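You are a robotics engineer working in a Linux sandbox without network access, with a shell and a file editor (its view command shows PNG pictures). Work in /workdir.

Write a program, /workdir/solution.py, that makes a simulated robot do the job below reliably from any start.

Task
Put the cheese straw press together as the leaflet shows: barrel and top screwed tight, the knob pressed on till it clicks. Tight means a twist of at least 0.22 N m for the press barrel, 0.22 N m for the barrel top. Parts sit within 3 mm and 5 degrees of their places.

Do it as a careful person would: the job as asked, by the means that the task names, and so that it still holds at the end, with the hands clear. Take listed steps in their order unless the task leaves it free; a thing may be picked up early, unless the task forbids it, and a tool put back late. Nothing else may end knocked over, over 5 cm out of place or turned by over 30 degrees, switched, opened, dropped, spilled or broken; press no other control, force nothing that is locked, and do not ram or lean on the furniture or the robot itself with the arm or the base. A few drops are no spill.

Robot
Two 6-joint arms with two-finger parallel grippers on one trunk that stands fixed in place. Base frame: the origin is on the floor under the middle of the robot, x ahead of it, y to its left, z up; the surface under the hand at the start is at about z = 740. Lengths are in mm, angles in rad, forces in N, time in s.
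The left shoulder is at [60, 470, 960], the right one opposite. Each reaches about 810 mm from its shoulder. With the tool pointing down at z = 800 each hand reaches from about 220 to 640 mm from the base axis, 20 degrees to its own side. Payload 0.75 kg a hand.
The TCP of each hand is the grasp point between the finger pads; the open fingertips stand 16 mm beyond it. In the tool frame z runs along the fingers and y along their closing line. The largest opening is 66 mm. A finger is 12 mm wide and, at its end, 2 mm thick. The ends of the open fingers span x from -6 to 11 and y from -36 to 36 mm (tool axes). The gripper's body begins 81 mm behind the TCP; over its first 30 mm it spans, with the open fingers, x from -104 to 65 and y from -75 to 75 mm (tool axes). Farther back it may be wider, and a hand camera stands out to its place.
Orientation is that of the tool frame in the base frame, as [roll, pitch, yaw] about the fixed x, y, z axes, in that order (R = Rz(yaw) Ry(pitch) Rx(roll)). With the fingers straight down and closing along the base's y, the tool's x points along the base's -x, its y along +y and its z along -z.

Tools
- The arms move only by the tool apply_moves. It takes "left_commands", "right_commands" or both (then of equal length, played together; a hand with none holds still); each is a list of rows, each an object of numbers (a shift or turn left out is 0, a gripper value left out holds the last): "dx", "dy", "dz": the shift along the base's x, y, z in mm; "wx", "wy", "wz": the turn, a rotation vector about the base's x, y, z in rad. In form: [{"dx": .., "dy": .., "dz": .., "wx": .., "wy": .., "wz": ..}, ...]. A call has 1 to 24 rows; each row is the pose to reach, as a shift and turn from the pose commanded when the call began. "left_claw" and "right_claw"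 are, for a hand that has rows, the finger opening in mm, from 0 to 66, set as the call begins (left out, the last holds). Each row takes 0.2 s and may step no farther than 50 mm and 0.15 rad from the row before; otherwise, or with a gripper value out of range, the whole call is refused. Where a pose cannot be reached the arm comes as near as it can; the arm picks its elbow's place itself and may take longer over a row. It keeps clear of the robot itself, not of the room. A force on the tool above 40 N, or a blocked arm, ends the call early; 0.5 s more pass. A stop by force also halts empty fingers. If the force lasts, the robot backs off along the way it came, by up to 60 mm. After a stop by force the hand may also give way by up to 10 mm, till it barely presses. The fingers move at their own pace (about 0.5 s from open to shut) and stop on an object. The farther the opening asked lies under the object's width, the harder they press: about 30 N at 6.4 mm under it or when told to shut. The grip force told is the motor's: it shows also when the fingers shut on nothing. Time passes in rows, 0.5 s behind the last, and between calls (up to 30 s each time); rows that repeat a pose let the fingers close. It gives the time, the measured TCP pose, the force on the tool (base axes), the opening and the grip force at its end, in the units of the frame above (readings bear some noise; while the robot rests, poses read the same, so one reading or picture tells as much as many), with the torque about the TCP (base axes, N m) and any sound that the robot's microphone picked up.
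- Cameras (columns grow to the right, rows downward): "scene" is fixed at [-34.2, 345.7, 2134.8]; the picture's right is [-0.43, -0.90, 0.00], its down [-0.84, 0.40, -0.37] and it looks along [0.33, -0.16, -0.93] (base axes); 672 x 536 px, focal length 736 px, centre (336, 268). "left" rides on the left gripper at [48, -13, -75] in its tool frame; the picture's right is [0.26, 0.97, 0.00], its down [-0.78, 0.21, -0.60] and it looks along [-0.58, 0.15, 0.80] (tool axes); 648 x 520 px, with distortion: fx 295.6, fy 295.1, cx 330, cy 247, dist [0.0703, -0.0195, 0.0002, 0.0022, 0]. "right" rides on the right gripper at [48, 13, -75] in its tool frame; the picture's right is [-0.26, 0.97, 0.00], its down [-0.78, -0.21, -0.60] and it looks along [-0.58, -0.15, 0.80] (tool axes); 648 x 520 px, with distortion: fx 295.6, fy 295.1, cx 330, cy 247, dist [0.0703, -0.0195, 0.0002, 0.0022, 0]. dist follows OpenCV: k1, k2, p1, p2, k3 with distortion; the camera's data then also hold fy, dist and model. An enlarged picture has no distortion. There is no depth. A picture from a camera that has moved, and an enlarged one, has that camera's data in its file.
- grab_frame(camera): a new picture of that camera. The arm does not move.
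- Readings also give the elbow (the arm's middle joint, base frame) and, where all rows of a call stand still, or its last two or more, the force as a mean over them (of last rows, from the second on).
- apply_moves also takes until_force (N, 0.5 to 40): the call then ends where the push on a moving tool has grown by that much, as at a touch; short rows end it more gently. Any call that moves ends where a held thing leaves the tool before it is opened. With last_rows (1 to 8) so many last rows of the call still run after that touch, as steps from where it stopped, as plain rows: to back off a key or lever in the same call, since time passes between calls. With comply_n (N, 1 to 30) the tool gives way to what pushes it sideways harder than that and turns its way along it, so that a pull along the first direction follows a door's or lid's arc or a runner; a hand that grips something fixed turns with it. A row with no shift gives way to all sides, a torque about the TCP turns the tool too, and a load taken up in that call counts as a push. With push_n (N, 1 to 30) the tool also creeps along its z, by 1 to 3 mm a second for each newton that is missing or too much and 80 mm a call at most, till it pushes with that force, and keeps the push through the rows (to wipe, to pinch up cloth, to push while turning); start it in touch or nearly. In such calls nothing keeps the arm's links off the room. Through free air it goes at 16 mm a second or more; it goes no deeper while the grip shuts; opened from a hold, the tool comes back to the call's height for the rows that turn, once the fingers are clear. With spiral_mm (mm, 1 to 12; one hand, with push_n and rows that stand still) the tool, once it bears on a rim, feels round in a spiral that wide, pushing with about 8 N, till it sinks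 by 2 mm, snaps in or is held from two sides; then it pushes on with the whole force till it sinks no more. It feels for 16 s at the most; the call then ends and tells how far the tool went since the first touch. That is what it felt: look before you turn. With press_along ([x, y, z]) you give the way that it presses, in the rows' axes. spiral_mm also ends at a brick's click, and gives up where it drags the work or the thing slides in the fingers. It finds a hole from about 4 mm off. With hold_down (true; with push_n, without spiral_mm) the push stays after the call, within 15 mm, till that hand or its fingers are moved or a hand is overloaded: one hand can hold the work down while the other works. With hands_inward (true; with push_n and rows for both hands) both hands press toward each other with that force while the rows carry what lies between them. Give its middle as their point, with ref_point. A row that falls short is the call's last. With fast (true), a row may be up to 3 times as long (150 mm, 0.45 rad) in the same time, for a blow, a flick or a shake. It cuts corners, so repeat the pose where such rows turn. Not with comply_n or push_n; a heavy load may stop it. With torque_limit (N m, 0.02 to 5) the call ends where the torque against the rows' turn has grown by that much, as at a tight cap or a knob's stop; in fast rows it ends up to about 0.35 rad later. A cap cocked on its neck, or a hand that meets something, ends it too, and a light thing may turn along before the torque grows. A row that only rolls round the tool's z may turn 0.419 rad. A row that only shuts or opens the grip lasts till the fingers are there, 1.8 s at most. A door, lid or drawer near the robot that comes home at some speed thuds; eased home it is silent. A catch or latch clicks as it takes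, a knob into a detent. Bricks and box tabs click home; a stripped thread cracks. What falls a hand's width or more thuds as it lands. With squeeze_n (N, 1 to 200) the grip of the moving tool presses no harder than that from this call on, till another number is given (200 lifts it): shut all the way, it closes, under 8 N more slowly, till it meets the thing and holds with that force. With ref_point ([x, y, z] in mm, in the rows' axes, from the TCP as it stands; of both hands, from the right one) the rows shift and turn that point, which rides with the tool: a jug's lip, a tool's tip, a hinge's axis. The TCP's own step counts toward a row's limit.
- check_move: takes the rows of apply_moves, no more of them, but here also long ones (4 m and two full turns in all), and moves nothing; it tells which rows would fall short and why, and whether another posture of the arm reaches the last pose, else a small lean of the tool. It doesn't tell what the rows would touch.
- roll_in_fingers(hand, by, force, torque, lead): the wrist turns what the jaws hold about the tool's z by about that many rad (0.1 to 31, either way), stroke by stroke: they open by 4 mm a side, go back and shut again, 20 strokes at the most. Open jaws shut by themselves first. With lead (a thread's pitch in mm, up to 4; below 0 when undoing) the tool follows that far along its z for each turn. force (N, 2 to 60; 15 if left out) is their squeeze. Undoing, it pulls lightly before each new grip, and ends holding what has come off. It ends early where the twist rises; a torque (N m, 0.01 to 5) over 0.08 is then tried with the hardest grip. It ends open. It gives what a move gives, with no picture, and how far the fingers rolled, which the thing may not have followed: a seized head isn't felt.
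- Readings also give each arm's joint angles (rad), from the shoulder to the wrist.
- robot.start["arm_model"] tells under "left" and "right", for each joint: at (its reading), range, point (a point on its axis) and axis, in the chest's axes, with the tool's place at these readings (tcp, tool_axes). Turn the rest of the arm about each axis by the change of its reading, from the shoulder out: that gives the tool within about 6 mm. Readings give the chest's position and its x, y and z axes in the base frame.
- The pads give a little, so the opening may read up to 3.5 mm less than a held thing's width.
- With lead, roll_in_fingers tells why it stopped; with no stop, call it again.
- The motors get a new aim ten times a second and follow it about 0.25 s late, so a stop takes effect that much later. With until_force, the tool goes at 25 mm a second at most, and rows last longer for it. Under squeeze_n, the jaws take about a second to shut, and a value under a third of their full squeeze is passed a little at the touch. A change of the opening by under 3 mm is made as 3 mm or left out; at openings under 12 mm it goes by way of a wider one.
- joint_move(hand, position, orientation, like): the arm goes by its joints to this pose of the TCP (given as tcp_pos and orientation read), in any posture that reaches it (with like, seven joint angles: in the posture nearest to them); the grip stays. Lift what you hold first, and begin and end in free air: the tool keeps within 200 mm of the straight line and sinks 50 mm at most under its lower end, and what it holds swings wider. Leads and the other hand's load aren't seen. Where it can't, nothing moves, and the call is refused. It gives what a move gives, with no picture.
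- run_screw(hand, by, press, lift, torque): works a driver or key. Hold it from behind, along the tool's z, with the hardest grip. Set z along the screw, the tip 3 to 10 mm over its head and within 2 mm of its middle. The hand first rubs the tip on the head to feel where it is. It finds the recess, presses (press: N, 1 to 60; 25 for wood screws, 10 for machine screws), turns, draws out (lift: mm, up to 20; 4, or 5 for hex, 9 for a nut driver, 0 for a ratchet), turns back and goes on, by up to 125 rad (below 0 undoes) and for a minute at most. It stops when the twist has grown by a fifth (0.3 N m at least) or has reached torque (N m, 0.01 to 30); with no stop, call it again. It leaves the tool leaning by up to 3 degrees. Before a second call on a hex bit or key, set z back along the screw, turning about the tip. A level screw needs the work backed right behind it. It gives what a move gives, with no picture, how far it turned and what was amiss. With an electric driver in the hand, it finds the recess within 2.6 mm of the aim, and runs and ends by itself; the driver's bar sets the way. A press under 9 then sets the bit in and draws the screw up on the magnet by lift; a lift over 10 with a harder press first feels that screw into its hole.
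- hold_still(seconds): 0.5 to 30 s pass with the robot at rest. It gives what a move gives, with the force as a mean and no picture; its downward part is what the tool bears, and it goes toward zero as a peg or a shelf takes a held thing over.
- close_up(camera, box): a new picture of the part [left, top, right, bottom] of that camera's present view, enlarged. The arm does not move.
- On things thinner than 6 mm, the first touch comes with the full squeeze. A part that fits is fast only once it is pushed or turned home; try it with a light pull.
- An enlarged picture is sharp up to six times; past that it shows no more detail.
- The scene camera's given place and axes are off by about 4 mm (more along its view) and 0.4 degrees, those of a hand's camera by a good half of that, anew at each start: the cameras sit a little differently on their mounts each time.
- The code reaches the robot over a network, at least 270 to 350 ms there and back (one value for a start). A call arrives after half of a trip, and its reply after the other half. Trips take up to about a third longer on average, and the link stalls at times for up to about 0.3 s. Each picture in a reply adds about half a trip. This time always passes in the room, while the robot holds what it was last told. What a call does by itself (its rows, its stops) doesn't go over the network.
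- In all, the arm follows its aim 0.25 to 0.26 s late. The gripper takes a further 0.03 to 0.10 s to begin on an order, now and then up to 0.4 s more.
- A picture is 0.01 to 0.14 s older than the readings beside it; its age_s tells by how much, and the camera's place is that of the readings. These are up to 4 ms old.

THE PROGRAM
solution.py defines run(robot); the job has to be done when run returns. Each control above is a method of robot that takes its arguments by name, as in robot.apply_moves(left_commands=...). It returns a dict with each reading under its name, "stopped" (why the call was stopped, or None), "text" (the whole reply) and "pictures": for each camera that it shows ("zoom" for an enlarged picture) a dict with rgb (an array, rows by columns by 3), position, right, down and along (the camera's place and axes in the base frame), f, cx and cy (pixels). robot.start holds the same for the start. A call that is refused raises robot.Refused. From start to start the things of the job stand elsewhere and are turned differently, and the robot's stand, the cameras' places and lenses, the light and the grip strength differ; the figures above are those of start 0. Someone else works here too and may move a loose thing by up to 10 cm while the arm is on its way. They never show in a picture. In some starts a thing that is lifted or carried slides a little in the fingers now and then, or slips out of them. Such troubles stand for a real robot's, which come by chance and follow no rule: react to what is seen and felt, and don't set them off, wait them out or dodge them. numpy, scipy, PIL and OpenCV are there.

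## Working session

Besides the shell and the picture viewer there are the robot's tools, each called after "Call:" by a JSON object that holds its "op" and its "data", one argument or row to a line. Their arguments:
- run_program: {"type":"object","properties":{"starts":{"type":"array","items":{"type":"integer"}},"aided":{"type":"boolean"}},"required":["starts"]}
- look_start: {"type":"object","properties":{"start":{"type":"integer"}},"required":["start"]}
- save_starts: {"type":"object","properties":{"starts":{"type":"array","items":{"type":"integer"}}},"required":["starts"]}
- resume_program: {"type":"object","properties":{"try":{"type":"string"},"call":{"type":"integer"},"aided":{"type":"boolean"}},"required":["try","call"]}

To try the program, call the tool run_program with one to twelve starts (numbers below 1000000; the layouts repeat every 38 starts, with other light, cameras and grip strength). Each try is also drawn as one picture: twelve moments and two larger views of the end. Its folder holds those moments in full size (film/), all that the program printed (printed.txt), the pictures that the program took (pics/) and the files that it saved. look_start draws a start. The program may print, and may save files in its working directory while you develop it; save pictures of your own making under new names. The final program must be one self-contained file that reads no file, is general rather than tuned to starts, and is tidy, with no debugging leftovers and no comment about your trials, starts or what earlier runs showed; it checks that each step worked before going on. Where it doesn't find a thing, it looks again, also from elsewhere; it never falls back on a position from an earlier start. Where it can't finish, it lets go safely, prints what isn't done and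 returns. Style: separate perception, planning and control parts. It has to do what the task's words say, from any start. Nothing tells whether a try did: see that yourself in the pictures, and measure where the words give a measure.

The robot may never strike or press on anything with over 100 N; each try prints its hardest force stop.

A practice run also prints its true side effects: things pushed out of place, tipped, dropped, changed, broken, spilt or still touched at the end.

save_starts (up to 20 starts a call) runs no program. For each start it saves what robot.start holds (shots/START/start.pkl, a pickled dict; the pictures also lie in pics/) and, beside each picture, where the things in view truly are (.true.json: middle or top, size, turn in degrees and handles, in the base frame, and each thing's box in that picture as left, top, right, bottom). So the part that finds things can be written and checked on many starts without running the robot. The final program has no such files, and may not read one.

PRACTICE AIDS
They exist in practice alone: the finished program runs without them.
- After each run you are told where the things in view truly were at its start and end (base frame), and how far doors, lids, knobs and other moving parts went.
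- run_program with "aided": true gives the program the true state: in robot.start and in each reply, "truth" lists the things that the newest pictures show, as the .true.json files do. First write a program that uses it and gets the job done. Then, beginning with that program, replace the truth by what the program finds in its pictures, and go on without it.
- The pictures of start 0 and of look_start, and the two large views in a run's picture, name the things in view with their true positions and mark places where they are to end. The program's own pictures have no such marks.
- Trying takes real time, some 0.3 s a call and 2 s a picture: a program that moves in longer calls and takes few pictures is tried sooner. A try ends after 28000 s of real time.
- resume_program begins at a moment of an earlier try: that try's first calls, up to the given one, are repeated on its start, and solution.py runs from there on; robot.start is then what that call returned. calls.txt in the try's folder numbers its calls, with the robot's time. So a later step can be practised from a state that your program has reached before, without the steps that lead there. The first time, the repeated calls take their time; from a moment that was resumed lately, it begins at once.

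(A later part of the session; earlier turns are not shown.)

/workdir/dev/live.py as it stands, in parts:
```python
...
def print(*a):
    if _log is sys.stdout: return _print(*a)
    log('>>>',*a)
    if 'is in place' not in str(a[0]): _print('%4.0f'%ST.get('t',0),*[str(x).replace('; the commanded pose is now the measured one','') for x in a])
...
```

```bash
cd /workdir; for n in 327_zoom 329_zoom 334_zoom 336_zoom 345_zoom; do echo $n; cat runs/054_start37/pics/$n.json | tr -d '\n ' | cut -c1-420; echo; done; cat src/65_cell.py
```

```text
327_zoom
{"position":[311.5,-218.6,1031.4],"right":[-0.4849,0.8744,0.0186],"down":[0.7019,0.3764,0.6046],"along":[0.5217,0.3062,-0.7963],"f":975.7,"cx":321.5,"cy":648.9,"age_s":0.109}

329_zoom
{"position":[313.8,-219.0,991.4],"right":[-0.479,0.8776,0.0169],"down":[0.7059,0.3737,0.6017],"along":[0.5218,0.3001,-0.7985],"f":732.4,"cx":311.6,"cy":482.9,"age_s":0.113}

334_zoom
{"position":[314.7,-219.7,1007.7],"right":[-0.4784,0.878,0.0147],"down":[0.7087,0.3762,0.5968],"along":[0.5185,0.2959,-0.8023],"f":603.1,"cx":314.4,"cy":375.1,"age_s":0.11}

336_zoom
{"position":[253.1,-27.4,996.9],"right":[-0.7766,0.6298,0.0156],"down":[0.5118,0.6163,0.5985],"along":[0.3675,0.4728,-0.801],"f":593.6,"cx":319.3,"cy":363.5,"age_s":0.104}

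345_zoom
{"position":[256.2,54.9,1022.3],"right":[0.7365,0.6742,-0.0555],"down":[0.5791,-0.586,0.5668],"along":[0.3497,-0.4496,-0.822],"f":952.1,"cx":329.4,"cy":642.4,"age_s":0.102}

# ======================================================================================
# Control: getting about, looking for things and handling loose parts
# ======================================================================================

class Cell:
    """The two arms at the table.  One works at a time; the other rests unless it holds something."""

    def __init__(self, robot):
        self.rig, self.world = Rig(robot), World()
        self.left, self.right = self.arms = [self.rig.arms[hand] for hand in HANDS]
        self.page = None
        self.last_seen = {}
        for arm in self.arms:
            arm.resting = resting_joints(arm, self.world.obstacles(), self.rig.camera_frame("scene")[:3, 3])

    # ---- getting about ----

    def other(self, arm):
        return self.right if arm is self.left else self.left

    def space(self, arm, opening=None, but=(), laden=True, now=False, berth=0.0):
        """The room for an arm: as it is now, or once the other arm has made way."""
        other = self.other(arm)
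        body = Balls(other.body(other.joints if now or other.held is not None else other.resting))
        load = transform(arm.hold, arm.held.shape.rims) if laden and arm.held is not None else None
        return Space(arm, self.world.obstacles([*but, arm.held], berth) + [body], opening, load)

    def neighbours(self, *but):
        return [part for part in self.world.parts.values() if part.frame is not None and part not in but]

    def crowd(self, part):
        return [other for other in self.neighbours(part) if other.distance(part.rims).min() < 60.0]

    def go(self, arm, joints, claw=None):
        path = plan_route(self.space(arm, max(claw or 0.0, arm.opening), now=True), arm.joints, joints)
        if path is None:
            raise Trouble("there is no free way for the %s arm" % arm.hand)
        arm.traverse(path, claw)

    def back_off(self, arm, way, length=STAND_OFF):
        arm.follow(plan_way_out(self.space(arm, now=True), arm.joints, way, length), BRISK, rest=1)

    def rest(self, arm):
        if np.abs(arm.joints - arm.resting).max() > 0.08:
            self.go(arm, arm.resting)

    def travel(self, arm, joints, claw=None):
        """Go to some joints once the other arm has made way, for which it may need room itself."""
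        other = self.other(arm)
        if other.held is None:
            try:
                self.rest(other)
            except Trouble:
                self.rest(arm)
                self.rest(other)
        self.go(arm, joints, claw)

    def go_and_see(self, arm, point, distances, **options):
        """Take a hand's camera to where it sees a point, from the least distance that there is room for."""
        for distance in distances:
            for joints in vantages(self.space(arm, 66.0), arm.joints, point, distance, **options):
                self.travel(arm, joints, 66.0)
                return True
        return False

    def go_near(self, point, distances):
        """Have the nearer free hand see a point; gives its arm, or None."""
        def effort(arm):
            return norm(point - arm.kin.shoulder) + 0.3 * norm(point - arm.tool[:3, 3])

        return next((arm for arm in sorted(self.arms, key=effort)
                     if arm.held is None and self.go_and_see(arm, point, distances)), None)

    # ---- finding out where things are ----

    def calibrate(self):
        """Look at the leaflet from many postures, and work out the arms' and cameras' errors from that."""
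        for arm in self.arms:
            self.rest(arm)
        whole = self.rig.look("scene")
        sheet = guess_leaflet(whole)
        corners = [[x * LEAFLET_WIDTH, y * LEAFLET_LENGTH, 0.0] for x in (-0.5, 0.5) for y in (0.0, 1.0)]
        reference = self.rig.look("scene", transform(sheet, corners), 40.0)
        views = []
        for attempt in range(3):
            for arm in self.arms:
                for joints in leaflet_stations(self.space(arm), sheet, 10, attempt):
                    with contextlib.suppress(Trouble):
                        self.travel(arm, joints)
                        views.append(self.rig.look(arm.hand))
            matches = match_print(reference, views, sheet)
            if min(sum(match[0].camera == hand for match in matches) for hand in HANDS) < 6:
                continue
            self.rig.scene_error, page, misfit = calibrate(reference, matches, {a.hand: a.kin for a in self.arms}, sheet)
            if misfit < 0.4:
                whole.frame = whole.read_frame @ self.rig.scene_error
                self.place_leaflet(centre_leaflet(page, [match[0] for match in matches] + [whole]))
                return
        raise Trouble("the cameras could not be calibrated on the leaflet")

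    def place_leaflet(self, page):
        self.page = page
        self.world.leaflet = Block(page @ pose([0.0, LEAFLET_LENGTH / 2.0, -100.0]),
                                   [LEAFLET_WIDTH + 20.0, LEAFLET_LENGTH + 20.0, 210.0])

    def wide_look(self, camera, points=None, margin=0.0):
        """A picture to search in, with the arms and the leaflet left out."""
        view = self.rig.look(camera, points, margin)
        view.cover(leaflet_corners(self.page))
        for arm in self.arms:
            if arm.hand != camera:
                view.cover_balls(arm.body(arm.joints))
        return view

    def scene_views(self):
        for arm in self.arms:
            self.rest(arm)
        return [self.wide_look("scene", [x, y, TABLE_Z + 20.0], 170.0) for x in (370.0, 620.0)
                for y in (-280.0, 0.0, 280.0, 560.0)]

    def hand_view(self, point, distances, points=None, margin=0.0):
        """A picture of a place by the nearer free hand, in a list that is empty if neither gets there."""
        arm = self.go_near(point, distances)
        return [] if arm is None else [self.wide_look(arm.hand, points, margin)]

    def survey(self):
        """Find the table, the boards and all the parts."""
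        views = self.scene_views()
        for arm, places in ((self.right, ((340, -200), (600, -200), (330, 0))),
                            (self.left, ((340, 500), (600, 500), (600, 150), (340, 150)))):
            for x, y in places:
                point = np.array([x, y, TABLE_Z])
                swing = bearing(arm.kin, point)
                if self.go_and_see(arm, point, (400.0,), swings=(-swing, 0.0, -swing / 2.0)):
                    views.append(self.wide_look(arm.hand))
        self.rig.wood = wood_shades(views)
        for view in views:
            view.wood = self.rig.wood[view.camera]
        self.world.table_low, self.world.table_high = find_table(views)
        self.world.boards = find_boards(views, self.world)
        self.search(views)

    def lose(self, part):
        self.last_seen[part.name], part.frame = part.middle, None

    def search(self, views=()):
        """Look, from more and more places, until every part is found."""
        views, tried, area = list(views), [], None
        for attempt in range(16):
            missing = [name for name, part in self.world.parts.items() if part.frame is None]
            for name, fit in find_parts(missing, views, self.world, area).items() if views else ():
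                if merit(fit) < SURE_FIT:
                    views += self.hand_view(fit.part.middle, (230.0, 300.0, 380.0), fit.part.rims, 30.0)
                    fit = refit(fit.part, views[-1:], self.world)
                if fit is not None and merit(fit) > POOR_FIT:
                    self.world.parts[name].frame = fit.part.frame
                    missing.remove(name)
            if not missing:
                return
            if attempt % 6 == 2:
                views, area = views[-4:] + self.scene_views(), None
            else:
                tried.append(least_seen(views, self.world, self.last_seen.get(missing[0]), tried))
                views += self.hand_view(tried[-1], (340.0, 420.0))
                area = (tried[-1][:2] - 240.0, tried[-1][:2] + 240.0)
        raise Trouble("the %s cannot be found" % " and the ".join(missing))

    def inspect(self, arm, part):
        """Look closely at a part; if it has gone, search for it.  Tells whether it lay where it was thought to."""
        view = self.rig.look(arm.hand, part.rims, 14.0)
        fit = refit(part, [view], self.world, self.crowd(part))
        if fit is not None:
            part.frame = fit.part.frame
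            return True
        self.lose(part)
        self.search()
        return norm(part.middle - self.last_seen[part.name]) < 6.0

    def measure_hold(self, arm):
        """See how the part lies in the fingers."""
        self.check_hold(arm)
        view = self.rig.look(arm.hand, arm.held.rims, 10.0)
        view.doubt = 0.1
        fit = fit_held(arm.held, view)
        if fit.score > 0.33:
            arm.hold = inverse(view.tool) @ fit.part.frame
            arm.held.frame = arm.tool @ arm.hold

    def check_hold(self, arm):
        if arm.held is not None and arm.opening < arm.width - 6.0:
            part, arm.held = arm.held, None
            self.lose(part)
            raise Trouble("the %s has slipped out of the fingers" % part.name)

    # ---- handling loose parts ----

    def plan_grasp(self, arm, part, aims, width, usable=None):
        shun = [Berth(other, BERTH * (other in self.world.fitted)) for other in self.neighbours(part)]
        shun += self.world.boards * bool(part.rims[:, 2].min() < TABLE_Z + 5.0)
        return best_aim(arm, aims, self.space(arm, opening_for(width), berth=2.0), shun, usable=usable)

    def plan_fitting_grasp(self, part):
        """The left hand's grasp from straight above the part's top, with which it is put on."""
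        grip = GRIPS[part.name]
        if squared_frame(part, self.left.kin)[2, 2] < 0.75:
            return None
        return self.plan_grasp(self.left, part, grasp_aims(part, self.left.kin, (0.0,), (grip.fitting,), grip.width), grip.width)

    def plan_moving_grasp(self, part, spots):
        """A grasp by either hand after which the part can be stood on one of some spots, or be handed over."""
        grip, upright = GRIPS[part.name], squared_frame(part, self.left.kin)[2, 2]
        plans = []
        for arm in self.arms:
            if upright < -0.75 and grip.upturned is not None:
                aims = grasp_aims(part, arm.kin, [math.pi - lean for lean in STANDING_LEANS[:4]], (grip.upturned,),
                                  grip.upturned_width)
                plans.append(self.plan_grasp(arm, part, aims, grip.upturned_width))
                continue
            space, known = self.space(arm, opening_for(grip.width), but=[part], berth=BERTH), {}

            def can_stand(aim):
                if aim.notes["kind"] not in known:
                    known[aim.notes["kind"]] = plan_standing(arm, aim.notes["hold"], spots, space) is not None
                return known[aim.notes["kind"]]

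            heights = grip.moving if upright < 0.75 or part.name != "plunger" else (grip.fitting,) + grip.moving
            aims = grasp_aims(part, arm.kin, STANDING_LEANS if upright > 0.75 else LYING_LEANS, heights, grip.width)
            plans.append(self.plan_grasp(arm, part, aims, grip.width, can_stand))
        return min(filter(None, plans), key=lambda plan: plan.cost, default=None)

    def plan_any_grasp(self, part):
        """A grasp from whichever side a hand gets at the part."""
        grip = GRIPS[part.name]
        choices = [(grip.moving, grip.width)] + [((grip.upturned,), grip.upturned_width)] * (grip.upturned is not None)
        plans = [self.plan_grasp(arm, part, skewed(grasp_aims(part, arm.kin, ANY_LEANS, heights, width)), width)
                 for arm in self.arms for heights, width in choices]
        return min(filter(None, plans), key=lambda plan: plan.cost, default=None)

    def look_closely(self, part):
        """Go and see a part with the nearer free hand."""
        arm = self.go_near(part.middle, (170.0, 230.0, 300.0))
        if arm is not None:
            self.inspect(arm, part)

    def pick(self, part, planner):
        """Go to the part, look at it again and take it, as a planner says; gives the arm, or None for no grasp."""
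        def is_near(plan):
            return (plan is not None and plan.arm is arm and np.abs(plan.before - arm.joints).max() < 0.3
                    and norm((arm.tool - arm.kin.forward(plan.before))[:3, 3]) < 14.0)

        for attempt in range(6):
            grasp = planner()
            if grasp is None:
                return None
            arm = grasp.arm
            arm.wide = opening_for(grasp.notes["width"])
            self.travel(arm, grasp.before, arm.wide)
            thought = Part(part.shape, part.frame)
            if not self.inspect(arm, part):
                continue
            fresh = planner()
            if is_near(fresh):
                grasp = fresh
            elif attempt and part.distance(thought.rims).max() < 2.5:
                grasp.tool = shifted(grasp.tool, part.middle - thought.middle)
            else:
                continue
            if self.close_in(part, grasp):
                arm.follow(raised(arm.kin, arm.joints, LIFT) or raised(arm.kin, arm.joints, LIFT / 3.0) or [arm.joints], BRISK)
                self.check_hold(arm)
                return arm
        raise Trouble("the %s does not stay where it is seen" % part.name)

    def close_in(self, part, grasp, watch=True):
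        """From just before a grasp, go in and shut the fingers; False if a last look shows that the part has gone."""
        arm, way = grasp.arm, -unit(grasp.back)
        arm.line_up(shifted(grasp.tool, -28.0 * way), way, 1.0)
        if watch and not is_still_there(part, self.rig.look(arm.hand, part.rims, 14.0), self.crowd(part)):
            self.back_off(arm, -way, STAND_OFF - 28.0)
            return False
        short = arm.advance(grasp.tool, way)
        if short > 1.5:
            short = arm.advance(grasp.tool, way, min(short + 1.0, 4.0))
        if short > 4.0:
            raise Trouble("the fingers do not get round the %s" % part.name)
        if not arm.grip(grasp.notes["width"]):
            raise Trouble("the fingers shut to %.0f mm on the %s" % (arm.opening, part.name))
        slip = transform(inverse(arm.tool), grasp.tool[:3, 3]) * [1.0, 0.0, 1.0]
        arm.held, arm.hold, arm.width = part, shifted(grasp.notes["hold"], slip), arm.opening
        part.frame = arm.tool @ arm.hold
        return True

    def spots_for(self, part, arm=None):
        return free_spots(self.world, part, (arm or self.left).kin, self.neighbours(part))

    def halfway_spots(self, part):
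        """Places for a part that is taken towards the left hand in more than one go."""
        kin = self.left.kin
        stands = part.tilt < 0.3 and all(arm.held is not part for arm in self.arms)
        return free_spots(self.world, part, kin, self.neighbours(part), level_reach(kin, part.middle) - 50.0 if stands else 1e3)

    def stand(self, arm, spots):
        """Stand the held part upright on one of some spots, and let go of it."""
        part = arm.held
        self.measure_hold(arm)
        space = self.space(arm, arm.wide, laden=False, berth=BERTH)
        plans = (plan_standing(arm, arm.hold, [(cost, spot + gap * UP) for cost, spot in choice], space, self.neighbours(part))
                 for choice in (spots, self.halfway_spots(part)) for gap in (0.0, 2.5, 5.0))
        plan = next(filter(None, plans), None)
        if plan is None:
            raise Trouble("there is no way to stand the %s up" % part.name)
        self.travel(arm, plan.before)
        self.measure_hold(arm)
        self.set_down(arm, upright_tool(arm.tool, arm.hold, plan.notes["place"]))
        part.stand_at(np.append(part.frame[:2, 3], self.world.floors(part.middle, 0.0)[0]))

    def plan_laying(self, arm):
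        """How to lay the held part down, best so that the hand can then take it the right way to stand it up."""
        part, grip = arm.held, GRIPS[arm.held.name]
        space = self.space(arm, arm.wide, laden=False, berth=BERTH)

        def can_take(aim):
            aims = grasp_aims(aim.notes["laid"], arm.kin, LYING_LEANS[1:2], grip.moving[:1], grip.width, (0.0, math.pi))
            return best_aim(arm, aims, space) is not None

        aims = list(laying_aims(self.world, part, arm.hold, self.spots_for(part, arm), self.neighbours(part)))
        return best_aim(arm, aims, space, self.neighbours(part), usable=can_take) or best_aim(arm, aims, space, margin=-3.0)

    def lay_down(self, arm):
        self.measure_hold(arm)
        part, plan = arm.held, self.plan_laying(arm)
        if plan is None:
            raise Trouble("there is no place to lay the %s down" % part.name)
        self.travel(arm, plan.before)
        self.measure_hold(arm)
        laid = plan.notes["laid"]
        axes = turn_onto(part.frame[:3, 2], laid.frame[:3, 2]) @ part.frame[:3, :3]
        self.set_down(arm, pose(laid.frame[:3, 3], axes) @ inverse(arm.hold))

    def set_down(self, arm, tool, above=32.0):
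        """Lower the held part till it bears on the table, which is sooner if it has slid in the fingers."""
        arm.line_up(shifted(tool, above * UP), -UP, 3.0)
        if not any(arm.advance(shifted(tool, height * UP), -UP) > 3.5 and arm.force[2] > 8.0
                   for height in (20.0, 9.0) if height < above - 5.0):
            if arm.advance(tool, -UP, 1.5) > 1.0 and arm.force[2] < 8.0:
                arm.advance(tool, -UP, 4.0)
        self.release(arm)

    def release(self, arm):
        self.check_hold(arm)
        arm.let_go()
        self.back_off(arm, -arm.tool[:3, 2])

    def hand_over(self, giver):
        """Pass a part that is held by its foot to the other hand, which takes it by its top."""
        part, taker = giver.held, self.other(giver)
        grip = GRIPS[part.name]
        taker.wide = opening_for(grip.width)

        def plan_taking(frame, tool):
            return best_aim(taker, taking_aims(frame, tool, grip), Space(taker, self.world.obstacles([part]), taker.wide))

        self.measure_hold(giver)
        plan = best_aim(giver, giving_aims(giver.hold, taker), self.space(giver), margin=30.0,
                        usable=lambda aim: plan_taking(aim.notes["frame"], aim.tool) is not None)
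        if plan is None:
            raise Trouble("there is no way to hand the %s over" % part.name)
        self.travel(giver, plan.before)
        giver.glide(plan.tool)
        for _ in range(2):
            self.measure_hold(giver)
            grasp = plan_taking(part.frame, giver.tool)
            if grasp is None:
                raise Trouble("the other hand cannot reach the %s" % part.name)
            self.travel(taker, grasp.before, taker.wide)
        fit = Fit(part, [self.rig.look(taker.hand, part.rims, 10.0)], pose_spread(1.5, 0.02)).settle(ROUGH_REACHES[3:])
        self.close_in(part, (fit.score > 0.4 and plan_taking(fit.part.frame, giver.tool)) or grasp, watch=False)
        self.release(giver)
        self.rest(giver)

    def restand(self, part, spots):
        """Stand a part upright on one of the spots that a function gives, or get a step nearer to that.

        Tells whether the part could be taken at all.
        """
        for choice in (spots, lambda: self.halfway_spots(part)):
            arm = self.pick(part, lambda: self.plan_moving_grasp(part, choice()))
            if arm is not None:
                if arm.hold[2, 2] > 0.5:
                    self.hand_over(arm)
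                    arm = self.other(arm)
                self.stand(arm, choice())
                return True
        arm = self.pick(part, lambda: self.plan_any_grasp(part)) if 0.7 < part.tilt < 2.4 else None
        if arm is not None:
            self.lay_down(arm)
        return arm is not None

    def take_away(self, part, place):
        """Stand a part well away from a place and from where it is; tells whether it could be taken."""
        return self.restand(part, lambda: [(cost, spot) for cost, spot in self.spots_for(part)
                                           if min(norm(spot - place), norm(spot - part.middle) + 50.0) > 150.0])

    def shift_aside(self, part, loose):
        """Stand the loose part that lies nearest to a part elsewhere."""
        gaps = cheapest_first((other.distance(part.rims).min(), other) for other in loose if other is not part)
        if not any(self.take_away(other, part.middle) for gap, other in gaps if gap < 150.0):
            raise Trouble("there is no way to get at the %s" % part.name)

    @staticmethod
    def is_covered(part, loose):
        """Whether another loose part leans on this one."""
        return any(other is not part and other.tilt > 0.1 and other.distance(part.rims).min() < 4.0
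                   and other.middle[2] > part.middle[2] for other in loose)

    def fetch(self, part, loose):
        """Get a part into the left hand, held from straight above its top."""
        for attempt in range(6):
            covered = self.is_covered(part, loose)
            if not covered and self.pick(part, lambda: self.plan_fitting_grasp(part)):
                return
            if not covered and self.restand(part, lambda: self.spots_for(part)):
                continue
            if attempt % 2 == 0:
                self.look_closely(part)
            else:
                self.shift_aside(part, loose)
        raise Trouble("the %s cannot be taken from above" % part.name)

    def recover(self):
        """Get both hands empty and clear, and find again what has been lost."""
        self.rig.call("hold_still", seconds=0.8)
        for arm in self.arms:
            with contextlib.suppress(Trouble):
                self.check_hold(arm)
            if arm.held is None:
                arm.let_go()
            if self.space(arm, laden=False).clearance([arm.joints])[0] < 25.0 or arm.held is not None:
                self.back_off(arm, UP if arm.held is not None else -arm.tool[:3, 2])
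        for arm in self.arms:
            if arm.held is not None:
                try:
                    self.stand(arm, self.spots_for(arm.held))
                except Trouble:
                    self.check_hold(arm)
                    self.lay_down(arm)
```

```bash
cd /workdir; cat src/55_grasps.py; cat dev/stub.py
```

```text
# ======================================================================================
# Planning: grasps, and places to set parts down
# ======================================================================================

DOWN_REACH = (290.0, 524.0)
STAND_OFF, LIFT, BERTH = 70.0, 45.0, 20.0
STANDING_LEANS, LYING_LEANS = (0.0, 0.3, 0.55, 0.8, 1.0), (0.8, 0.95, 1.1, 1.25, 1.4)
ANY_LEANS = np.arange(0.4, 2.81, 0.2)
DIE_WALL = 3.2


class Grip:
    """A part's width, and the heights on its axis at which the pads take it.

    There is one height for fitting it, some for moving it, and one for when it is upside down.
    Its weight is at the height of its balance.
    """

    def __init__(self, width, fitting, moving, balance, upturned=None, upturned_width=None):
        self.width, self.fitting, self.moving, self.balance = width, fitting, moving, balance
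        self.upturned, self.upturned_width = upturned, upturned_width or width


GRIPS = {
    "ring": Grip(58.6, 27.0, (26.0, 20.0), 18.0, 9.0),
    "die": Grip(47.6, 14.0, (11.0, 13.0), 5.0, 1.0),
    "barrel": Grip(48.2, 100.0, (55.0, 40.0, 102.0), 57.0, 11.0),
    "plunger": Grip(10.0, 130.0, (60.0, 35.0, 85.0, 115.0, 145.0), 60.0, 6.0, 40.2),
    "yoke": Grip(59.8, 9.5, (10.0, 11.5), 5.0),
    "top": Grip(58.0, 14.0, (12.0, 14.0), 10.0, 3.0),
    "collar": Grip(26.0, 15.0, (11.0, 13.5), 9.0),
    "knob": Grip(39.8, 25.0, (22.0,), 20.0, 3.0, 22.0),
}


class Aim:
    """A tool pose, the straight way (a shift) back from it, and what speaks against it.

    Once it is checked, it also has its arm, and the joints at the far end of that way.
    """

    def __init__(self, cost, tool, back, **notes):
        self.cost, self.tool, self.back, self.notes = cost, tool, back, notes
        self.arm = self.before = None


def posture_cost(joints, near):
    return (0.3 * travel_cost(near, joints) + 0.5 * abs(joints[3]) + 0.1 * abs(joints[5])
            + 2.0 * max(0.0, 0.75 - joints[2]) + 2.0 * max(0.0, 0.6 - abs(joints[4])))


def best_aim(arm, aims, space, shun=(), margin=0.4, usable=None):
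    """The cheapest aim that the arm can go to through a space, best at some distance from things to shun."""
    ranked = cheapest_first((aim.cost + posture_cost(joints, arm.joints), aim, joints) for aim in aims
                            for joints in postures(arm.kin, aim.tool, arm.joints))
    best = None
    for cost, aim, joints in ranked[:400]:
        if best is not None and cost >= best.cost:
            break
        if space.clearance([joints])[0] < margin:
            continue
        path = straight_path(arm.kin, joints, shifted(aim.tool, aim.back))
        if path is None or path[-1][2] < 0.33 or min(abs(q[4]) for q in path) < WRIST_GAP - 0.05:
            continue
        path = [joints] + path[::-2]
        if space.clearance(path).min() < margin or (usable is not None and not usable(aim)):
            continue
        if shun:
            cost += 0.3 * max(0.0, 12.0 - space.clearance(path, shun).min())
        if best is None or cost < best.cost:
            best = Aim(cost, aim.tool, aim.back, **aim.notes)
            best.arm, best.before = arm, path[1]
    return best


def squared_frame(part, kin):
    """The part's pose, spun so that its y axis is level, or the other way up if it is alike both ways."""
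    frame = part.turned_over if part.name in ("collar", "yoke") and part.tilt > math.pi / 2.0 else part.frame
    if part.shape.wings is not None:
        return frame
    axis = frame[:3, 2]
    if abs(axis[2]) > 0.94:
        turn = rot_z(bearing(kin, part.middle)) @ rot_y(math.pi * (axis[2] < 0.0))
        return pose(frame[:3, 3], turn_onto(turn[:, 2], axis) @ turn)
    return pose(frame[:3, 3], rot_z(math.atan2(axis[1], axis[0])) @ rot_y(math.acos(axis[2])))


def grasp_aims(part, kin, leans, heights, width, turns=None):
    """Ways to close the fingers across a part's axis, leaning by so much from straight along it."""
    frames = [squared_frame(part, kin)]
    if part.name == "collar" and abs(frames[0][2, 2]) < 0.5:
        frames.append(Part(part.shape, frames[0]).turned_over)
    if turns is None:
        turns = (np.radians([0, 20, -20, 40, -40, 180, 160, 200, 140, 220]) if part.shape.wings is not None
                 else np.radians(np.arange(0, 360, 15)))
    for frame, lean, height, turn, roll in itertools.product(frames, leans, heights, turns, (0.0, math.pi)):
        axes = tool_axes(turn, lean, roll)
        local = pose(UP * height - axes @ PAD, axes)
        tool = frame @ local
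        if tool[2, 2] < -0.25 and (roll == 0.0 or abs(math.sin(lean)) > 0.01):
            slope = abs(frame[2, 2])
            cost = (2.5 * slope * abs(math.sin(lean)) + 5.0 * abs(tool[2, 1]) + 0.5 * (1.0 + tool[2, 2])
                    + 0.03 * (1.0 - slope) * abs(height - GRIPS[part.name].balance) + 0.2 * heights.index(height)
                    + (part.shape.wings is not None) * abs(math.sin(turn)))
            yield Aim(cost, tool, -STAND_OFF * tool[:3, 2], hold=inverse(local), height=height, width=width,
                      kind=(lean, height, roll))


def skewed(aims):
    """Grasps of a lying part, also spun a little about the vertical; the closing fingers swing the part along."""
    for aim in aims:
        pad = transform(aim.tool, PAD)
        for spin in (0.0, 0.2, -0.2, 0.4, -0.4) if abs(aim.tool[2, 1]) < 0.55 else (0.0,):
            tool = pose(pad, rot_z(spin)) @ shifted(aim.tool, -pad)
            yield Aim(aim.cost + 4.0 * abs(spin), tool, rot_z(spin) @ aim.back, **aim.notes)


def opening_for(width):
    return min(66.0, width + 16.0)


def upright_tool(tool, hold, place):
    """The tool pose, as like a given one as can be, that has the held part upright with its foot at a place."""
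    axes = turn_onto(tool[:3, :3] @ hold[:3, 2], UP) @ tool[:3, :3]
    return pose(place - axes @ hold[:3, 3], axes)


def placing_aims(kin, hold, place, back, cost=0.0, count=16):
    """The ways, spun about the vertical, to have a held part upright with its foot at a place."""
    closing = hold[1, :3]
    first = bearing(kin, place) + math.pi / 2.0 - math.atan2(closing[1], closing[0])
    for spin in first + np.arange(count) * 2.0 * math.pi / count:
        yield Aim(cost, pose(place, rot_z(spin)) @ inverse(hold), back, place=place)


def level_reach(kin, points):
    return np.linalg.norm((points - kin.shoulder)[..., :2], axis=-1)


def free_spots(world, part, kin, others, farthest=DOWN_REACH[1]):
    """Flat and free places for a part, best where a hand can take it from above, and what speaks against each."""
    spots = table_grid(TABLE_Z, np.maximum(world.table_low + [55.0, 120.0], [285.0, -450.0]),
                       (620.0, world.table_high[1] - 150.0), 18.0).reshape(-1, 3)
    edge = world.board_gap(spots)
    spots[edge < 0.0, 2] += BOARD_SIZE[2]
    reach = level_reach(kin, spots)
    room = np.min([other.distance(spots + height * UP) - 35.0 * (other.rims[:, 2].max() > TABLE_Z + 90.0)
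                   for other in others for height in (8.0, 40.0)] + [world.leaflet.distance(spots + 20.0 * UP) - 40.0], axis=0)
    room -= part.shape.span
    good = (reach > DOWN_REACH[0]) & (reach < farthest) & (np.abs(edge) > part.shape.radius + 14.0) & (room > 28.0)
    cost = (0.003 * np.linalg.norm(spots - part.middle, axis=1) + 0.03 * np.maximum(0.0, 70.0 - room)
            + 0.02 * np.maximum(0.0, 60.0 - np.abs(edge)) + 0.5 * (edge < 0.0)
            + 0.008 * np.maximum(0.0, world.table_low[0] + 130.0 - spots[:, 0])
            + 0.02 * np.maximum(0.0, reach - DOWN_REACH[1]))
    return cheapest_first(zip(cost[good], spots[good]))


def cheapest_first(entries):
    return sorted(entries, key=lambda entry: entry[0])


def plan_standing(arm, hold, spots, space, shun=()):
    """How an arm can stand a part, held in this way, on one of some spots, and draw its fingers back."""
    def can_leave(aim):
        back = postures(arm.kin, shifted(aim.tool, -45.0 * aim.tool[:3, 2]), arm.joints)
        return bool(back) and space.clearance(back[:1])[0] > 0.0

    longest = 595.0 + arm.kin.HAND * math.hypot(hold[2, 0], hold[2, 1])
    spots = [entry for entry in spots if level_reach(arm.kin, entry[1]) < longest]
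    spots = spots[:24] + spots[24::len(spots) // 32 + 1]
    for first in range(0, len(spots), 8):
        aims = [aim for cost, spot in spots[first:first + 8] for aim in placing_aims(arm.kin, hold, spot, LIFT * UP, cost, 12)]
        best = best_aim(arm, aims, space, shun, usable=can_leave)
        if best is not None:
            return best
    return None


def laying_aims(world, part, hold, spots, others):
    """Ways to put a held part on its side, or else upside down, flat and clear of others over some spots."""
    shape, roll = part.shape, rot_z(-math.atan2(hold[2, 1], hold[2, 0]))
    for tilt, turn in itertools.product((shape.lying, math.pi), np.arange(16) * math.pi / 8.0):
        axes = rot_z(turn) @ rot_y(tilt) @ roll
        for cost, spot in spots[::len(spots) // 30 + 1] if axes[2] @ hold[2, :3] < -0.25 else ():
            foot = spot - axes[:, 2] * GRIPS[part.name].balance
            laid = Part(shape, pose([foot[0], foot[1], spot[2] - (shape.rims @ axes[2]).min()], axes))
            rims = laid.rims[::3]
            room = min(other.distance(rims).min() for other in [*others, world.leaflet])
            edge = world.board_gap(rims) * math.copysign(1.0, world.board_gap(spot))
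            if room > 25.0 and edge.min() > 6.0 and world.on_table(rims, 45.0).all():
                yield Aim(0.5 * cost + 0.03 * max(0.0, 70.0 - room) + 5.0 * (tilt == math.pi),
                          laid.frame @ inverse(hold), LIFT * UP, laid=laid)


def holder_aims(kin, site, stances):
    """Ways for a hand to hold the press from the side, at some tilts and heights over a site, the first ones best."""
    for swing, (rank, (tilt, height)) in itertools.product(np.linspace(-0.9, 0.9, 13), enumerate(stances)):
        axes = tool_axes(bearing(kin, site) + swing, tilt)
        yield Aim(abs(swing) + 0.15 * rank, pose(site + height * UP - axes @ PAD, axes), -STAND_OFF * axes[:, 2], height=height)


def pinching_aims(die):
    """Ways to take a tilted die by the highest part of its wall, the fingers leaning a little from its axis."""
    highest = math.atan2(die.frame[2, 1], die.frame[2, 0])
    for spin, lean, skew, side in itertools.product((0.0, 0.4, -0.4), (0.0, 0.4, -0.4), (0.0, 0.25, -0.25), (1.0, -1.0)):
        axes = tool_axes(highest + spin + side * math.pi / 2.0, lean) @ rotation([skew, 0.0, 0.0])
        pad = (die.shape.radius - DIE_WALL / 2.0) * heading(highest + spin) + (12.0 + 3.0 * abs(lean)) * UP
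        tool = die.frame @ pose(pad - axes @ PAD, axes)
        yield Aim(2.0 * abs(spin) + 3.0 * abs(lean) + 8.0 * abs(skew), tool, -STAND_OFF * tool[:3, 2],
                  hold=inverse(tool) @ die.frame, width=DIE_WALL)


def taking_aims(frame, giving_tool, grip):
    """Ways to take a part by its top from a hand that holds its foot, with the fingers crosswise."""
    closing = frame[:3, :3].T @ giving_tool[:3, 1]
    for turn in math.atan2(closing[1], closing[0]) + np.array([0.0, math.pi]):
        local = pose(UP * grip.fitting - tool_axes(turn) @ PAD, tool_axes(turn))
        yield Aim(0.0, frame @ local, STAND_OFF * frame[:3, 2], hold=inverse(local), height=grip.fitting, width=grip.width)


def giving_aims(hold, taker):
    """Ways to hold a part out in the air between the arms, its top towards the taker."""
    for x, z, side, spin in itertools.product((370.0, 300.0, 440.0), (1050.0, 1130.0), (0.0, 0.4, -0.4), range(12)):
        axis = heading(side + math.copysign(math.pi / 2.0, taker.kin.shoulder[1]))
        frame = pose([x, 0.0, z], turn_onto(UP, axis) @ rot_z(spin * math.pi / 6.0))
        tool = frame @ inverse(hold)
        yield Aim(abs(side) + abs(x - 370.0) / 300.0 + (z - 1050.0) / 300.0, tool, -STAND_OFF * tool[:3, 2], frame=frame)


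import sys; sys.path.insert(0,'/workdir/dev')
from live import *
```

```bash
cd /workdir; cat > dev/probe.py <<'E'
import numpy as np, cv2
def run(robot):
    s = robot.start
    print(s["text"][:900])
    for k in range(3):
        r = robot.grab_frame(camera="right")
        cv2.imwrite("probe_right_%d.png" % k, r["pictures"]["right"]["rgb"][..., ::-1])
        print(r.get("time"), [t for t in r.get("truth", []) if "plunger" in str(t)][:1])
        r = robot.close_up(camera="scene", box=[230, 230, 430, 430])
        cv2.imwrite("probe_scene_%d.png" % k, r["pictures"]["zoom"]["rgb"][..., ::-1])
        print(r.get("time"), [t for t in r.get("truth", []) if "plunger" in str(t)][:1])
E
cp dev/probe.py solution.py
```

```text
(no output)
```

Call:
{"op": "resume_program", "data": {
  "try": "054_start37",
  "call": 294,
  "aided": true
}}

```text
start 37: the program ran to its end; ended at 674 s after 6 calls; force stops 0; side effects: press plunger is still touched; picture: runs/055_start37/film.png
truly, at the start (base frame, mm): press foot ring middle [534.0, 140.0, 758.0], turned -60.0 degrees; star die middle [514.0, 377.0, 756.0], turned -71.0 degrees; plunger middle [354.0, -194.0, 832.0], turned -128.0 degrees; finger yoke middle [386.0, 175.0, 745.0], turned -52.0 degrees; stop collar middle [590.0, -247.0, 759.0], turned -85.0 degrees; press barrel middle [615.0, 545.0, 805.0], turned -94.0 degrees; barrel top middle [431.0, 17.0, 748.0], turned 50.0 degrees; palm knob middle [586.0, -111.0, 765.0], turned 41.0 degrees; maple board middle [468.0, -156.0, 745.0], turned -90.0 degrees
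truly, at the end (base frame, mm): press foot ring middle [361.0, 102.0, 758.0], turned -149.0 degrees; plunger middle [282.0, 11.0, 822.0], turned -106.0 degrees; finger yoke middle [386.0, 175.0, 745.0], turned -52.0 degrees; stop collar middle [590.0, -247.0, 759.0], turned -85.0 degrees; press barrel middle [361.0, 102.0, 820.0], turned 128.0 degrees; barrel top middle [431.0, 17.0, 748.0], turned 50.0 degrees; palm knob middle [586.0, -111.0, 765.0], turned 41.0 degrees; maple board middle [468.0, -156.0, 745.0], turned -90.0 degrees; maple board middle [503.0, 437.0, 745.0], turned -91.0 degrees
time: 671.0
left_tcp_pos: [207.3, 542.3, 1016.7]
left_orientation: [3.14, -0.063, -2.688]
left_ft_force: [0.4, 1.1, 0.2]
left_mean force: [0.91, 0.2, -0.2]
left_torque: [-0.01, 0.0, -0.03]
left_opening: 65.9
left_finger_force: 0.0
left_joint angles: [-0.454, -0.607, 0.0, 2.258, -0.002, 1.552, 0.0]
left_elbow: [-49.9, 415.9, 1239.9]
right_tcp_pos: [281.9, 14.0, 879.4]
right_orientation: [3.129, 0.017, -1.995]
right_ft_force: [0.1, 1.6, 10.4]
right_mean force: [0.45, 1.7, 9.21]
right_torque: [-0.17, 0.07, -0.02]
right_opening: 8.7
right_finger_force: 33.6
right_joint angles: [1.136, 0.696, 0.0, 1.121, 0.014, 1.307, -0.014]
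right_elbow: [160.0, -254.0, 1151.9]
right joints allow a turn about the tool's z of: [2.967, -2.967]
chest position: [-0.3, 0.0, 960.1]
chest axes: [[1.0, 0.0, 0.0001], [0.0, 1.0, 0.0], [-0.0001, 0.0, 1.0]]
None [{'name': 'plunger', 'centre': [282.0, 11.0, 822.0], 'size': [40.0, 40.0, 164.0], 'yaw': -106.0, 'tilt': 0, 'foot_top_z': [740.0, 904.0]}]
None [{'name': 'plunger', 'centre': [282.0, 11.0, 822.0], 'size': [40.0, 40.0, 164.0], 'yaw': -106.0, 'tilt': 0, 'foot_top_z': [740.0, 904.0]}]
None [{'name': 'plunger', 'centre': [282.0, 11.0, 822.0], 'size': [40.0, 40.0, 164.0], 'yaw': -106.0, 'tilt': 0, 'foot_top_z': [740.0, 904.0]}]
None [{'name': 'plunger', 'centre': [282.0, 11.0, 822.0], 'size': [40.0, 40.0, 164.0], 'yaw': -106.0, 'tilt': 0, 'foot_top_z': [740.0, 904.0]}]
None [{'name': 'plunger', 'centre': [282.0, 11.0, 822.0], 'size': [40.0, 40.0, 164.0], 'yaw': -106.0, 'tilt': 0, 'foot_top_z': [740.0, 904.0]}]
None [{'name': 'plunger', 'centre': [282.0, 11.0, 822.0], 'size': [40.0, 40.0, 164.0], 'yaw': -106.0, 'tilt': 0, 'foot_top_z': [740.0, 904.0]}]
```

Call:
{"op": "resume_program", "data": {
  "try": "054_start37",
  "call": 295,
  "aided": true
}}

```text
start 37: the program ran to its end; ended at 676 s after 6 calls; force stops 0; side effects: press plunger is still touched; picture: runs/056_start37/film.png
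truly, at the start (base frame, mm): press foot ring middle [534.0, 140.0, 758.0], turned -60.0 degrees; star die middle [514.0, 377.0, 756.0], turned -71.0 degrees; plunger middle [354.0, -194.0, 832.0], turned -128.0 degrees; finger yoke middle [386.0, 175.0, 745.0], turned -52.0 degrees; stop collar middle [590.0, -247.0, 759.0], turned -85.0 degrees; press barrel middle [615.0, 545.0, 805.0], turned -94.0 degrees; barrel top middle [431.0, 17.0, 748.0], turned 50.0 degrees; palm knob middle [586.0, -111.0, 765.0], turned 41.0 degrees; maple board middle [468.0, -156.0, 745.0], turned -90.0 degrees
truly, at the end (base frame, mm): press foot ring middle [361.0, 102.0, 758.0], turned -149.0 degrees; plunger middle [277.0, 11.0, 822.0], turned -106.0 degrees; finger yoke middle [386.0, 175.0, 745.0], turned -52.0 degrees; stop collar middle [590.0, -247.0, 759.0], turned -85.0 degrees; press barrel middle [361.0, 102.0, 820.0], turned 128.0 degrees; barrel top middle [431.0, 17.0, 748.0], turned 50.0 degrees; palm knob middle [586.0, -111.0, 765.0], turned 41.0 degrees; maple board middle [468.0, -156.0, 745.0], turned -90.0 degrees; maple board middle [503.0, 437.0, 745.0], turned -91.0 degrees
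time: 672.4
left_tcp_pos: [207.2, 542.3, 1016.8]
left_orientation: [3.14, -0.063, -2.688]
left_ft_force: [0.3, 1.0, 0.2]
left_mean force: [0.86, 0.19, -0.2]
left_torque: [-0.01, 0.0, -0.03]
left_opening: 65.9
left_finger_force: 0.0
left_joint angles: [-0.454, -0.607, 0.0, 2.258, -0.002, 1.552, 0.0]
left_elbow: [-49.9, 415.9, 1239.9]
right_tcp_pos: [282.0, 13.9, 879.5]
right_orientation: [3.129, 0.017, -1.995]
right_ft_force: [-2.8, -4.9, -1.1]
right_mean force: [-2.06, -4.04, -0.79]
right_torque: [0.13, -0.09, -0.02]
right_opening: 25.8
right_finger_force: 0.2
right_joint angles: [1.136, 0.696, 0.0, 1.121, 0.014, 1.309, -0.014]
right_elbow: [160.0, -254.0, 1151.9]
right joints allow a turn about the tool's z of: [2.967, -2.967]
chest position: [-0.2, 0.0, 960.1]
chest axes: [[1.0, 0.0, 0.0], [0.0, 1.0, 0.0], [0.0, 0.0, 1.0]]
None [{'name': 'plunger', 'centre': [277.0, 11.0, 822.0], 'size': [40.0, 40.0, 164.0], 'yaw': -106.0, 'tilt': 4, 'foot_top_z': [738.0, 905.0]}]
None [{'name': 'plunger', 'centre': [277.0, 11.0, 822.0], 'size': [40.0, 40.0, 164.0], 'yaw': -106.0, 'tilt': 4, 'foot_top_z': [738.0, 905.0]}]
None [{'name': 'plunger', 'centre': [277.0, 11.0, 822.0], 'size': [40.0, 40.0, 164.0], 'yaw': -106.0, 'tilt': 4, 'foot_top_z': [738.0, 905.0]}]
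None [{'name': 'plunger', 'centre': [277.0, 11.0, 822.0], 'size': [40.0, 40.0, 164.0], 'yaw': -106.0, 'tilt': 4, 'foot_top_z': [738.0, 905.0]}]
None [{'name': 'plunger', 'centre': [277.0, 11.0, 822.0], 'size': [40.0, 40.0, 164.0], 'yaw': -106.0, 'tilt': 4, 'foot_top_z': [738.0, 905.0]}]
None [{'name': 'plunger', 'centre': [277.0, 11.0, 822.0], 'size': [40.0, 40.0, 164.0], 'yaw': -106.0, 'tilt': 4, 'foot_top_z': [738.0, 905.0]}]
```

Call:
{"op": "resume_program", "data": {
  "try": "054_start37",
  "call": 296,
  "aided": true
}}

```text
start 37: the program ran to its end; ended at 678 s after 6 calls; force stops 0; side effects: press plunger on the floor; picture: runs/057_start37/film.png
truly, at the start (base frame, mm): press foot ring middle [534.0, 140.0, 758.0], turned -60.0 degrees; star die middle [514.0, 377.0, 756.0], turned -71.0 degrees; plunger middle [354.0, -194.0, 832.0], turned -128.0 degrees; finger yoke middle [386.0, 175.0, 745.0], turned -52.0 degrees; stop collar middle [590.0, -247.0, 759.0], turned -85.0 degrees; press barrel middle [615.0, 545.0, 805.0], turned -94.0 degrees; barrel top middle [431.0, 17.0, 748.0], turned 50.0 degrees; palm knob middle [586.0, -111.0, 765.0], turned 41.0 degrees; maple board middle [468.0, -156.0, 745.0], turned -90.0 degrees
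truly, at the end (base frame, mm): press foot ring middle [361.0, 102.0, 758.0], turned -149.0 degrees; plunger middle [293.0, 14.0, 36.0], turned -86.0 degrees; finger yoke middle [386.0, 175.0, 745.0], turned -52.0 degrees; stop collar middle [590.0, -247.0, 759.0], turned -85.0 degrees; press barrel middle [361.0, 102.0, 820.0], turned 128.0 degrees; barrel top middle [431.0, 17.0, 748.0], turned 50.0 degrees; palm knob middle [586.0, -111.0, 765.0], turned 41.0 degrees; maple board middle [468.0, -156.0, 745.0], turned -90.0 degrees; maple board middle [503.0, 437.0, 745.0], turned -91.0 degrees
time: 674.5
left_tcp_pos: [207.2, 542.3, 1016.8]
left_orientation: [3.14, -0.061, -2.688]
left_ft_force: [0.3, 1.0, 0.2]
left_torque: [-0.02, -0.04, 0.0]
left_opening: 65.9
left_finger_force: 0.1
left_joint angles: [-0.454, -0.607, 0.0, 2.258, -0.002, 1.553, 0.0]
left_elbow: [-49.9, 415.8, 1240.0]
right_tcp_pos: [282.5, 13.9, 948.4]
right_orientation: [3.129, 0.014, -1.995]
right_ft_force: [0.4, -0.2, -3.4]
right_torque: [0.11, -0.03, 0.02]
right_opening: 25.8
right_finger_force: 0.0
right_joint angles: [1.136, 0.656, 0.0, 0.958, 0.012, 1.515, -0.012]
right_elbow: [156.9, -260.8, 1161.2]
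right joints allow a turn about the tool's z of: [2.967, -2.967]
chest position: [-0.2, 0.0, 960.1]
chest axes: [[1.0, 0.0, 0.0], [0.0, 1.0, 0.0], [0.0, 0.0, 1.0]]
heard: thud
None [{'name': 'plunger', 'centre': [293.0, 14.0, 36.0], 'size': [40.0, 40.0, 164.0], 'yaw': -86.0, 'tilt': 114, 'foot_top_z': [-17.0, 90.0]}]
None [{'name': 'plunger', 'centre': [293.0, 14.0, 36.0], 'size': [40.0, 40.0, 164.0], 'yaw': -86.0, 'tilt': 114, 'foot_top_z': [-17.0, 90.0]}]
None [{'name': 'plunger', 'centre': [293.0, 14.0, 36.0], 'size': [40.0, 40.0, 164.0], 'yaw': -86.0, 'tilt': 114, 'foot_top_z': [-17.0, 90.0]}]
None [{'name': 'plunger', 'centre': [293.0, 14.0, 36.0], 'size': [40.0, 40.0, 164.0], 'yaw': -86.0, 'tilt': 114, 'foot_top_z': [-17.0, 90.0]}]
None [{'name': 'plunger', 'centre': [293.0, 14.0, 36.0], 'size': [40.0, 40.0, 164.0], 'yaw': -86.0, 'tilt': 114, 'foot_top_z': [-17.0, 90.0]}]
None [{'name': 'plunger', 'centre': [293.0, 14.0, 36.0], 'size': [40.0, 40.0, 164.0], 'yaw': -86.0, 'tilt': 114, 'foot_top_z': [-17.0, 90.0]}]
```

```bash
cd /workdir; cp dev/built_054.py solution.py; python - <<'E'
import cv2, numpy as np
ims=[cv2.resize(cv2.imread('runs/%s_start37/probe_%s_0.png'%(r,c)),(640,520)) for r in ('055','056') for c in ('scene','right')]
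cv2.imwrite('/tmp/s.png',np.vstack([np.hstack(ims[:2]),np.hstack(ims[2:])]))
E
grep -n "def find_table" -A45 src/45_finding.py; grep -n "table_low\|table_high\|on_table" src/*.py
```

```text
62:def find_table(views):
63-    """The near right and far left corners of what there is to use of the table: where its wood ends."""
64-    grid = table_grid(TABLE_Z)
65-    wood, unseen = table_map(views, grid, lambda shades: tint(shades, "wood"))
66-    votes = np.where(unseen, -0.05, wood - 0.5)
67-    x, y = grid[:, 0, 0], grid[0, :, 1]
68-    across = np.cumsum(votes[x > 300.0].sum(axis=0))
69-    right, left = y[across[y < 0.0].argmin()], y[across.argmax()]
70-    front = x[np.cumsum(votes[:, (y > right) & (y < left)].sum(axis=1))[x < 400.0].argmin()]
71-    return np.array([front, right]), np.array([x[-1], left])
72-
73-
74-def find_boards(views, world):
75-    """Rectangles of the boards' size that are paler and yellower than the table round them."""
76-    grid = table_grid(TABLE_Z + BOARD_SIZE[2])
77-    pale, unseen = table_map(views, grid, lambda shades: np.clip(
78-        shades[..., 0] - 2.0 * (shades[..., 1] + shades[..., 2]), -0.6, 0.6) * tint(shades, "wood"))
79-    pale[unseen] = 0.0
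80-    slopes = [np.clip(cv2.Sobel(pale, cv2.CV_32F, *order, scale=0.125), -0.05, 0.05) for order in ((0, 1), (1, 0))]
81-    offsets = table_grid(0.0, (-200.0, -200.0), (201.0, 201.0))
82-    turns = np.radians(np.arange(0.0, 180.0, 1.5))
83-    best, best_turn = np.zeros(pale.shape, np.float32), np.zeros(pale.shape)
84-    for turn in turns:
85-        inside = ramp(Block(pose(axes=rot_z(turn)), BOARD_SIZE + 100.0 * UP).distance(offsets), 4.0, -4.0)
86-        kernels = np.gradient(inside.astype(np.float32))
87-        score = sum(cv2.filter2D(slope, -1, kernel, borderType=cv2.BORDER_CONSTANT) for slope, kernel in zip(slopes, kernels))
88-        best_turn[score > best] = turn
89-        best = np.maximum(best, score)
90-    boards = []
91-    best[~world.on_table(grid, 60.0)] = 0.0
92-    while best.max() > 5.0 and len(boards) < 2:
93-        spot = np.unravel_index(best.argmax(), best.shape)
94-        boards.append(Block(pose(grid[spot] - UP * BOARD_SIZE[2] / 2.0, rot_z(best_turn[spot])), BOARD_SIZE))
95-        best[boards[-1].distance(grid) < 115.0] = 0.0
96-    return boards
97-
98-
99-def colour_spots(views, world, shape, height, area):
100-    """Places on a level grid where a patch of the part's colour and size stands out, the clearest first."""
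101-    grid = table_grid(height, *area)
102-    share, _ = table_map(views, grid, lambda shades: tint(shades, shape.colour), lambda behind: world.on_table(behind, 6.0))
103-    blur = max(shape.radius / 1.5, shape.span / 2.2) / MAP_STEP
104-    patch = cv2.GaussianBlur(share, (0, 0), blur) - 0.7 * cv2.GaussianBlur(share, (0, 0), 2.5 * blur)
105-    peaks = (patch == cv2.dilate(patch, np.ones((9, 9)))) & (patch > max(0.03, 0.2 * patch.max()))
106-    return grid[peaks][np.argsort(-patch[peaks])]
107-
src/20_shapes.py:297:        self.table_low, self.table_high = np.array([190.0, -600.0]), np.array([1000.0, 660.0])
src/20_shapes.py:302:        wall = Block.between([-2e3, self.table_high[1] + 5.0, 0.0], [2e3, 3e3, 3e3])
src/20_shapes.py:308:    def on_table(self, points, margin=0.0):
src/20_shapes.py:309:        return np.all((points[..., :2] > self.table_low + margin) & (points[..., :2] < self.table_high - margin), axis=-1)
src/45_finding.py:91:    best[~world.on_table(grid, 60.0)] = 0.0
src/45_finding.py:102:    share, _ = table_map(views, grid, lambda shades: tint(shades, shape.colour), lambda behind: world.on_table(behind, 6.0))
src/45_finding.py:244:    area = area or (world.table_low - 20.0, world.table_high)
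src/45_finding.py:381:    grid = table_grid(TABLE_Z + 15.0, world.table_low + 30.0, (760.0, world.table_high[1] - 30.0), 20.0)
src/55_grasps.py:142:    spots = table_grid(TABLE_Z, np.maximum(world.table_low + [55.0, 120.0], [285.0, -450.0]),
src/55_grasps.py:143:                       (620.0, world.table_high[1] - 150.0), 18.0).reshape(-1, 3)
src/55_grasps.py:153:            + 0.008 * np.maximum(0.0, world.table_low[0] + 130.0 - spots[:, 0])
src/55_grasps.py:190:            if room > 25.0 and edge.min() > 6.0 and world.on_table(rims, 45.0).all():
src/65_cell.py:139:        self.world.table_low, self.world.table_high = find_table(views)
src/70_job.py:125:                + max(0.0, cell.world.table_low[0] + 180.0 - spot[0]))
```

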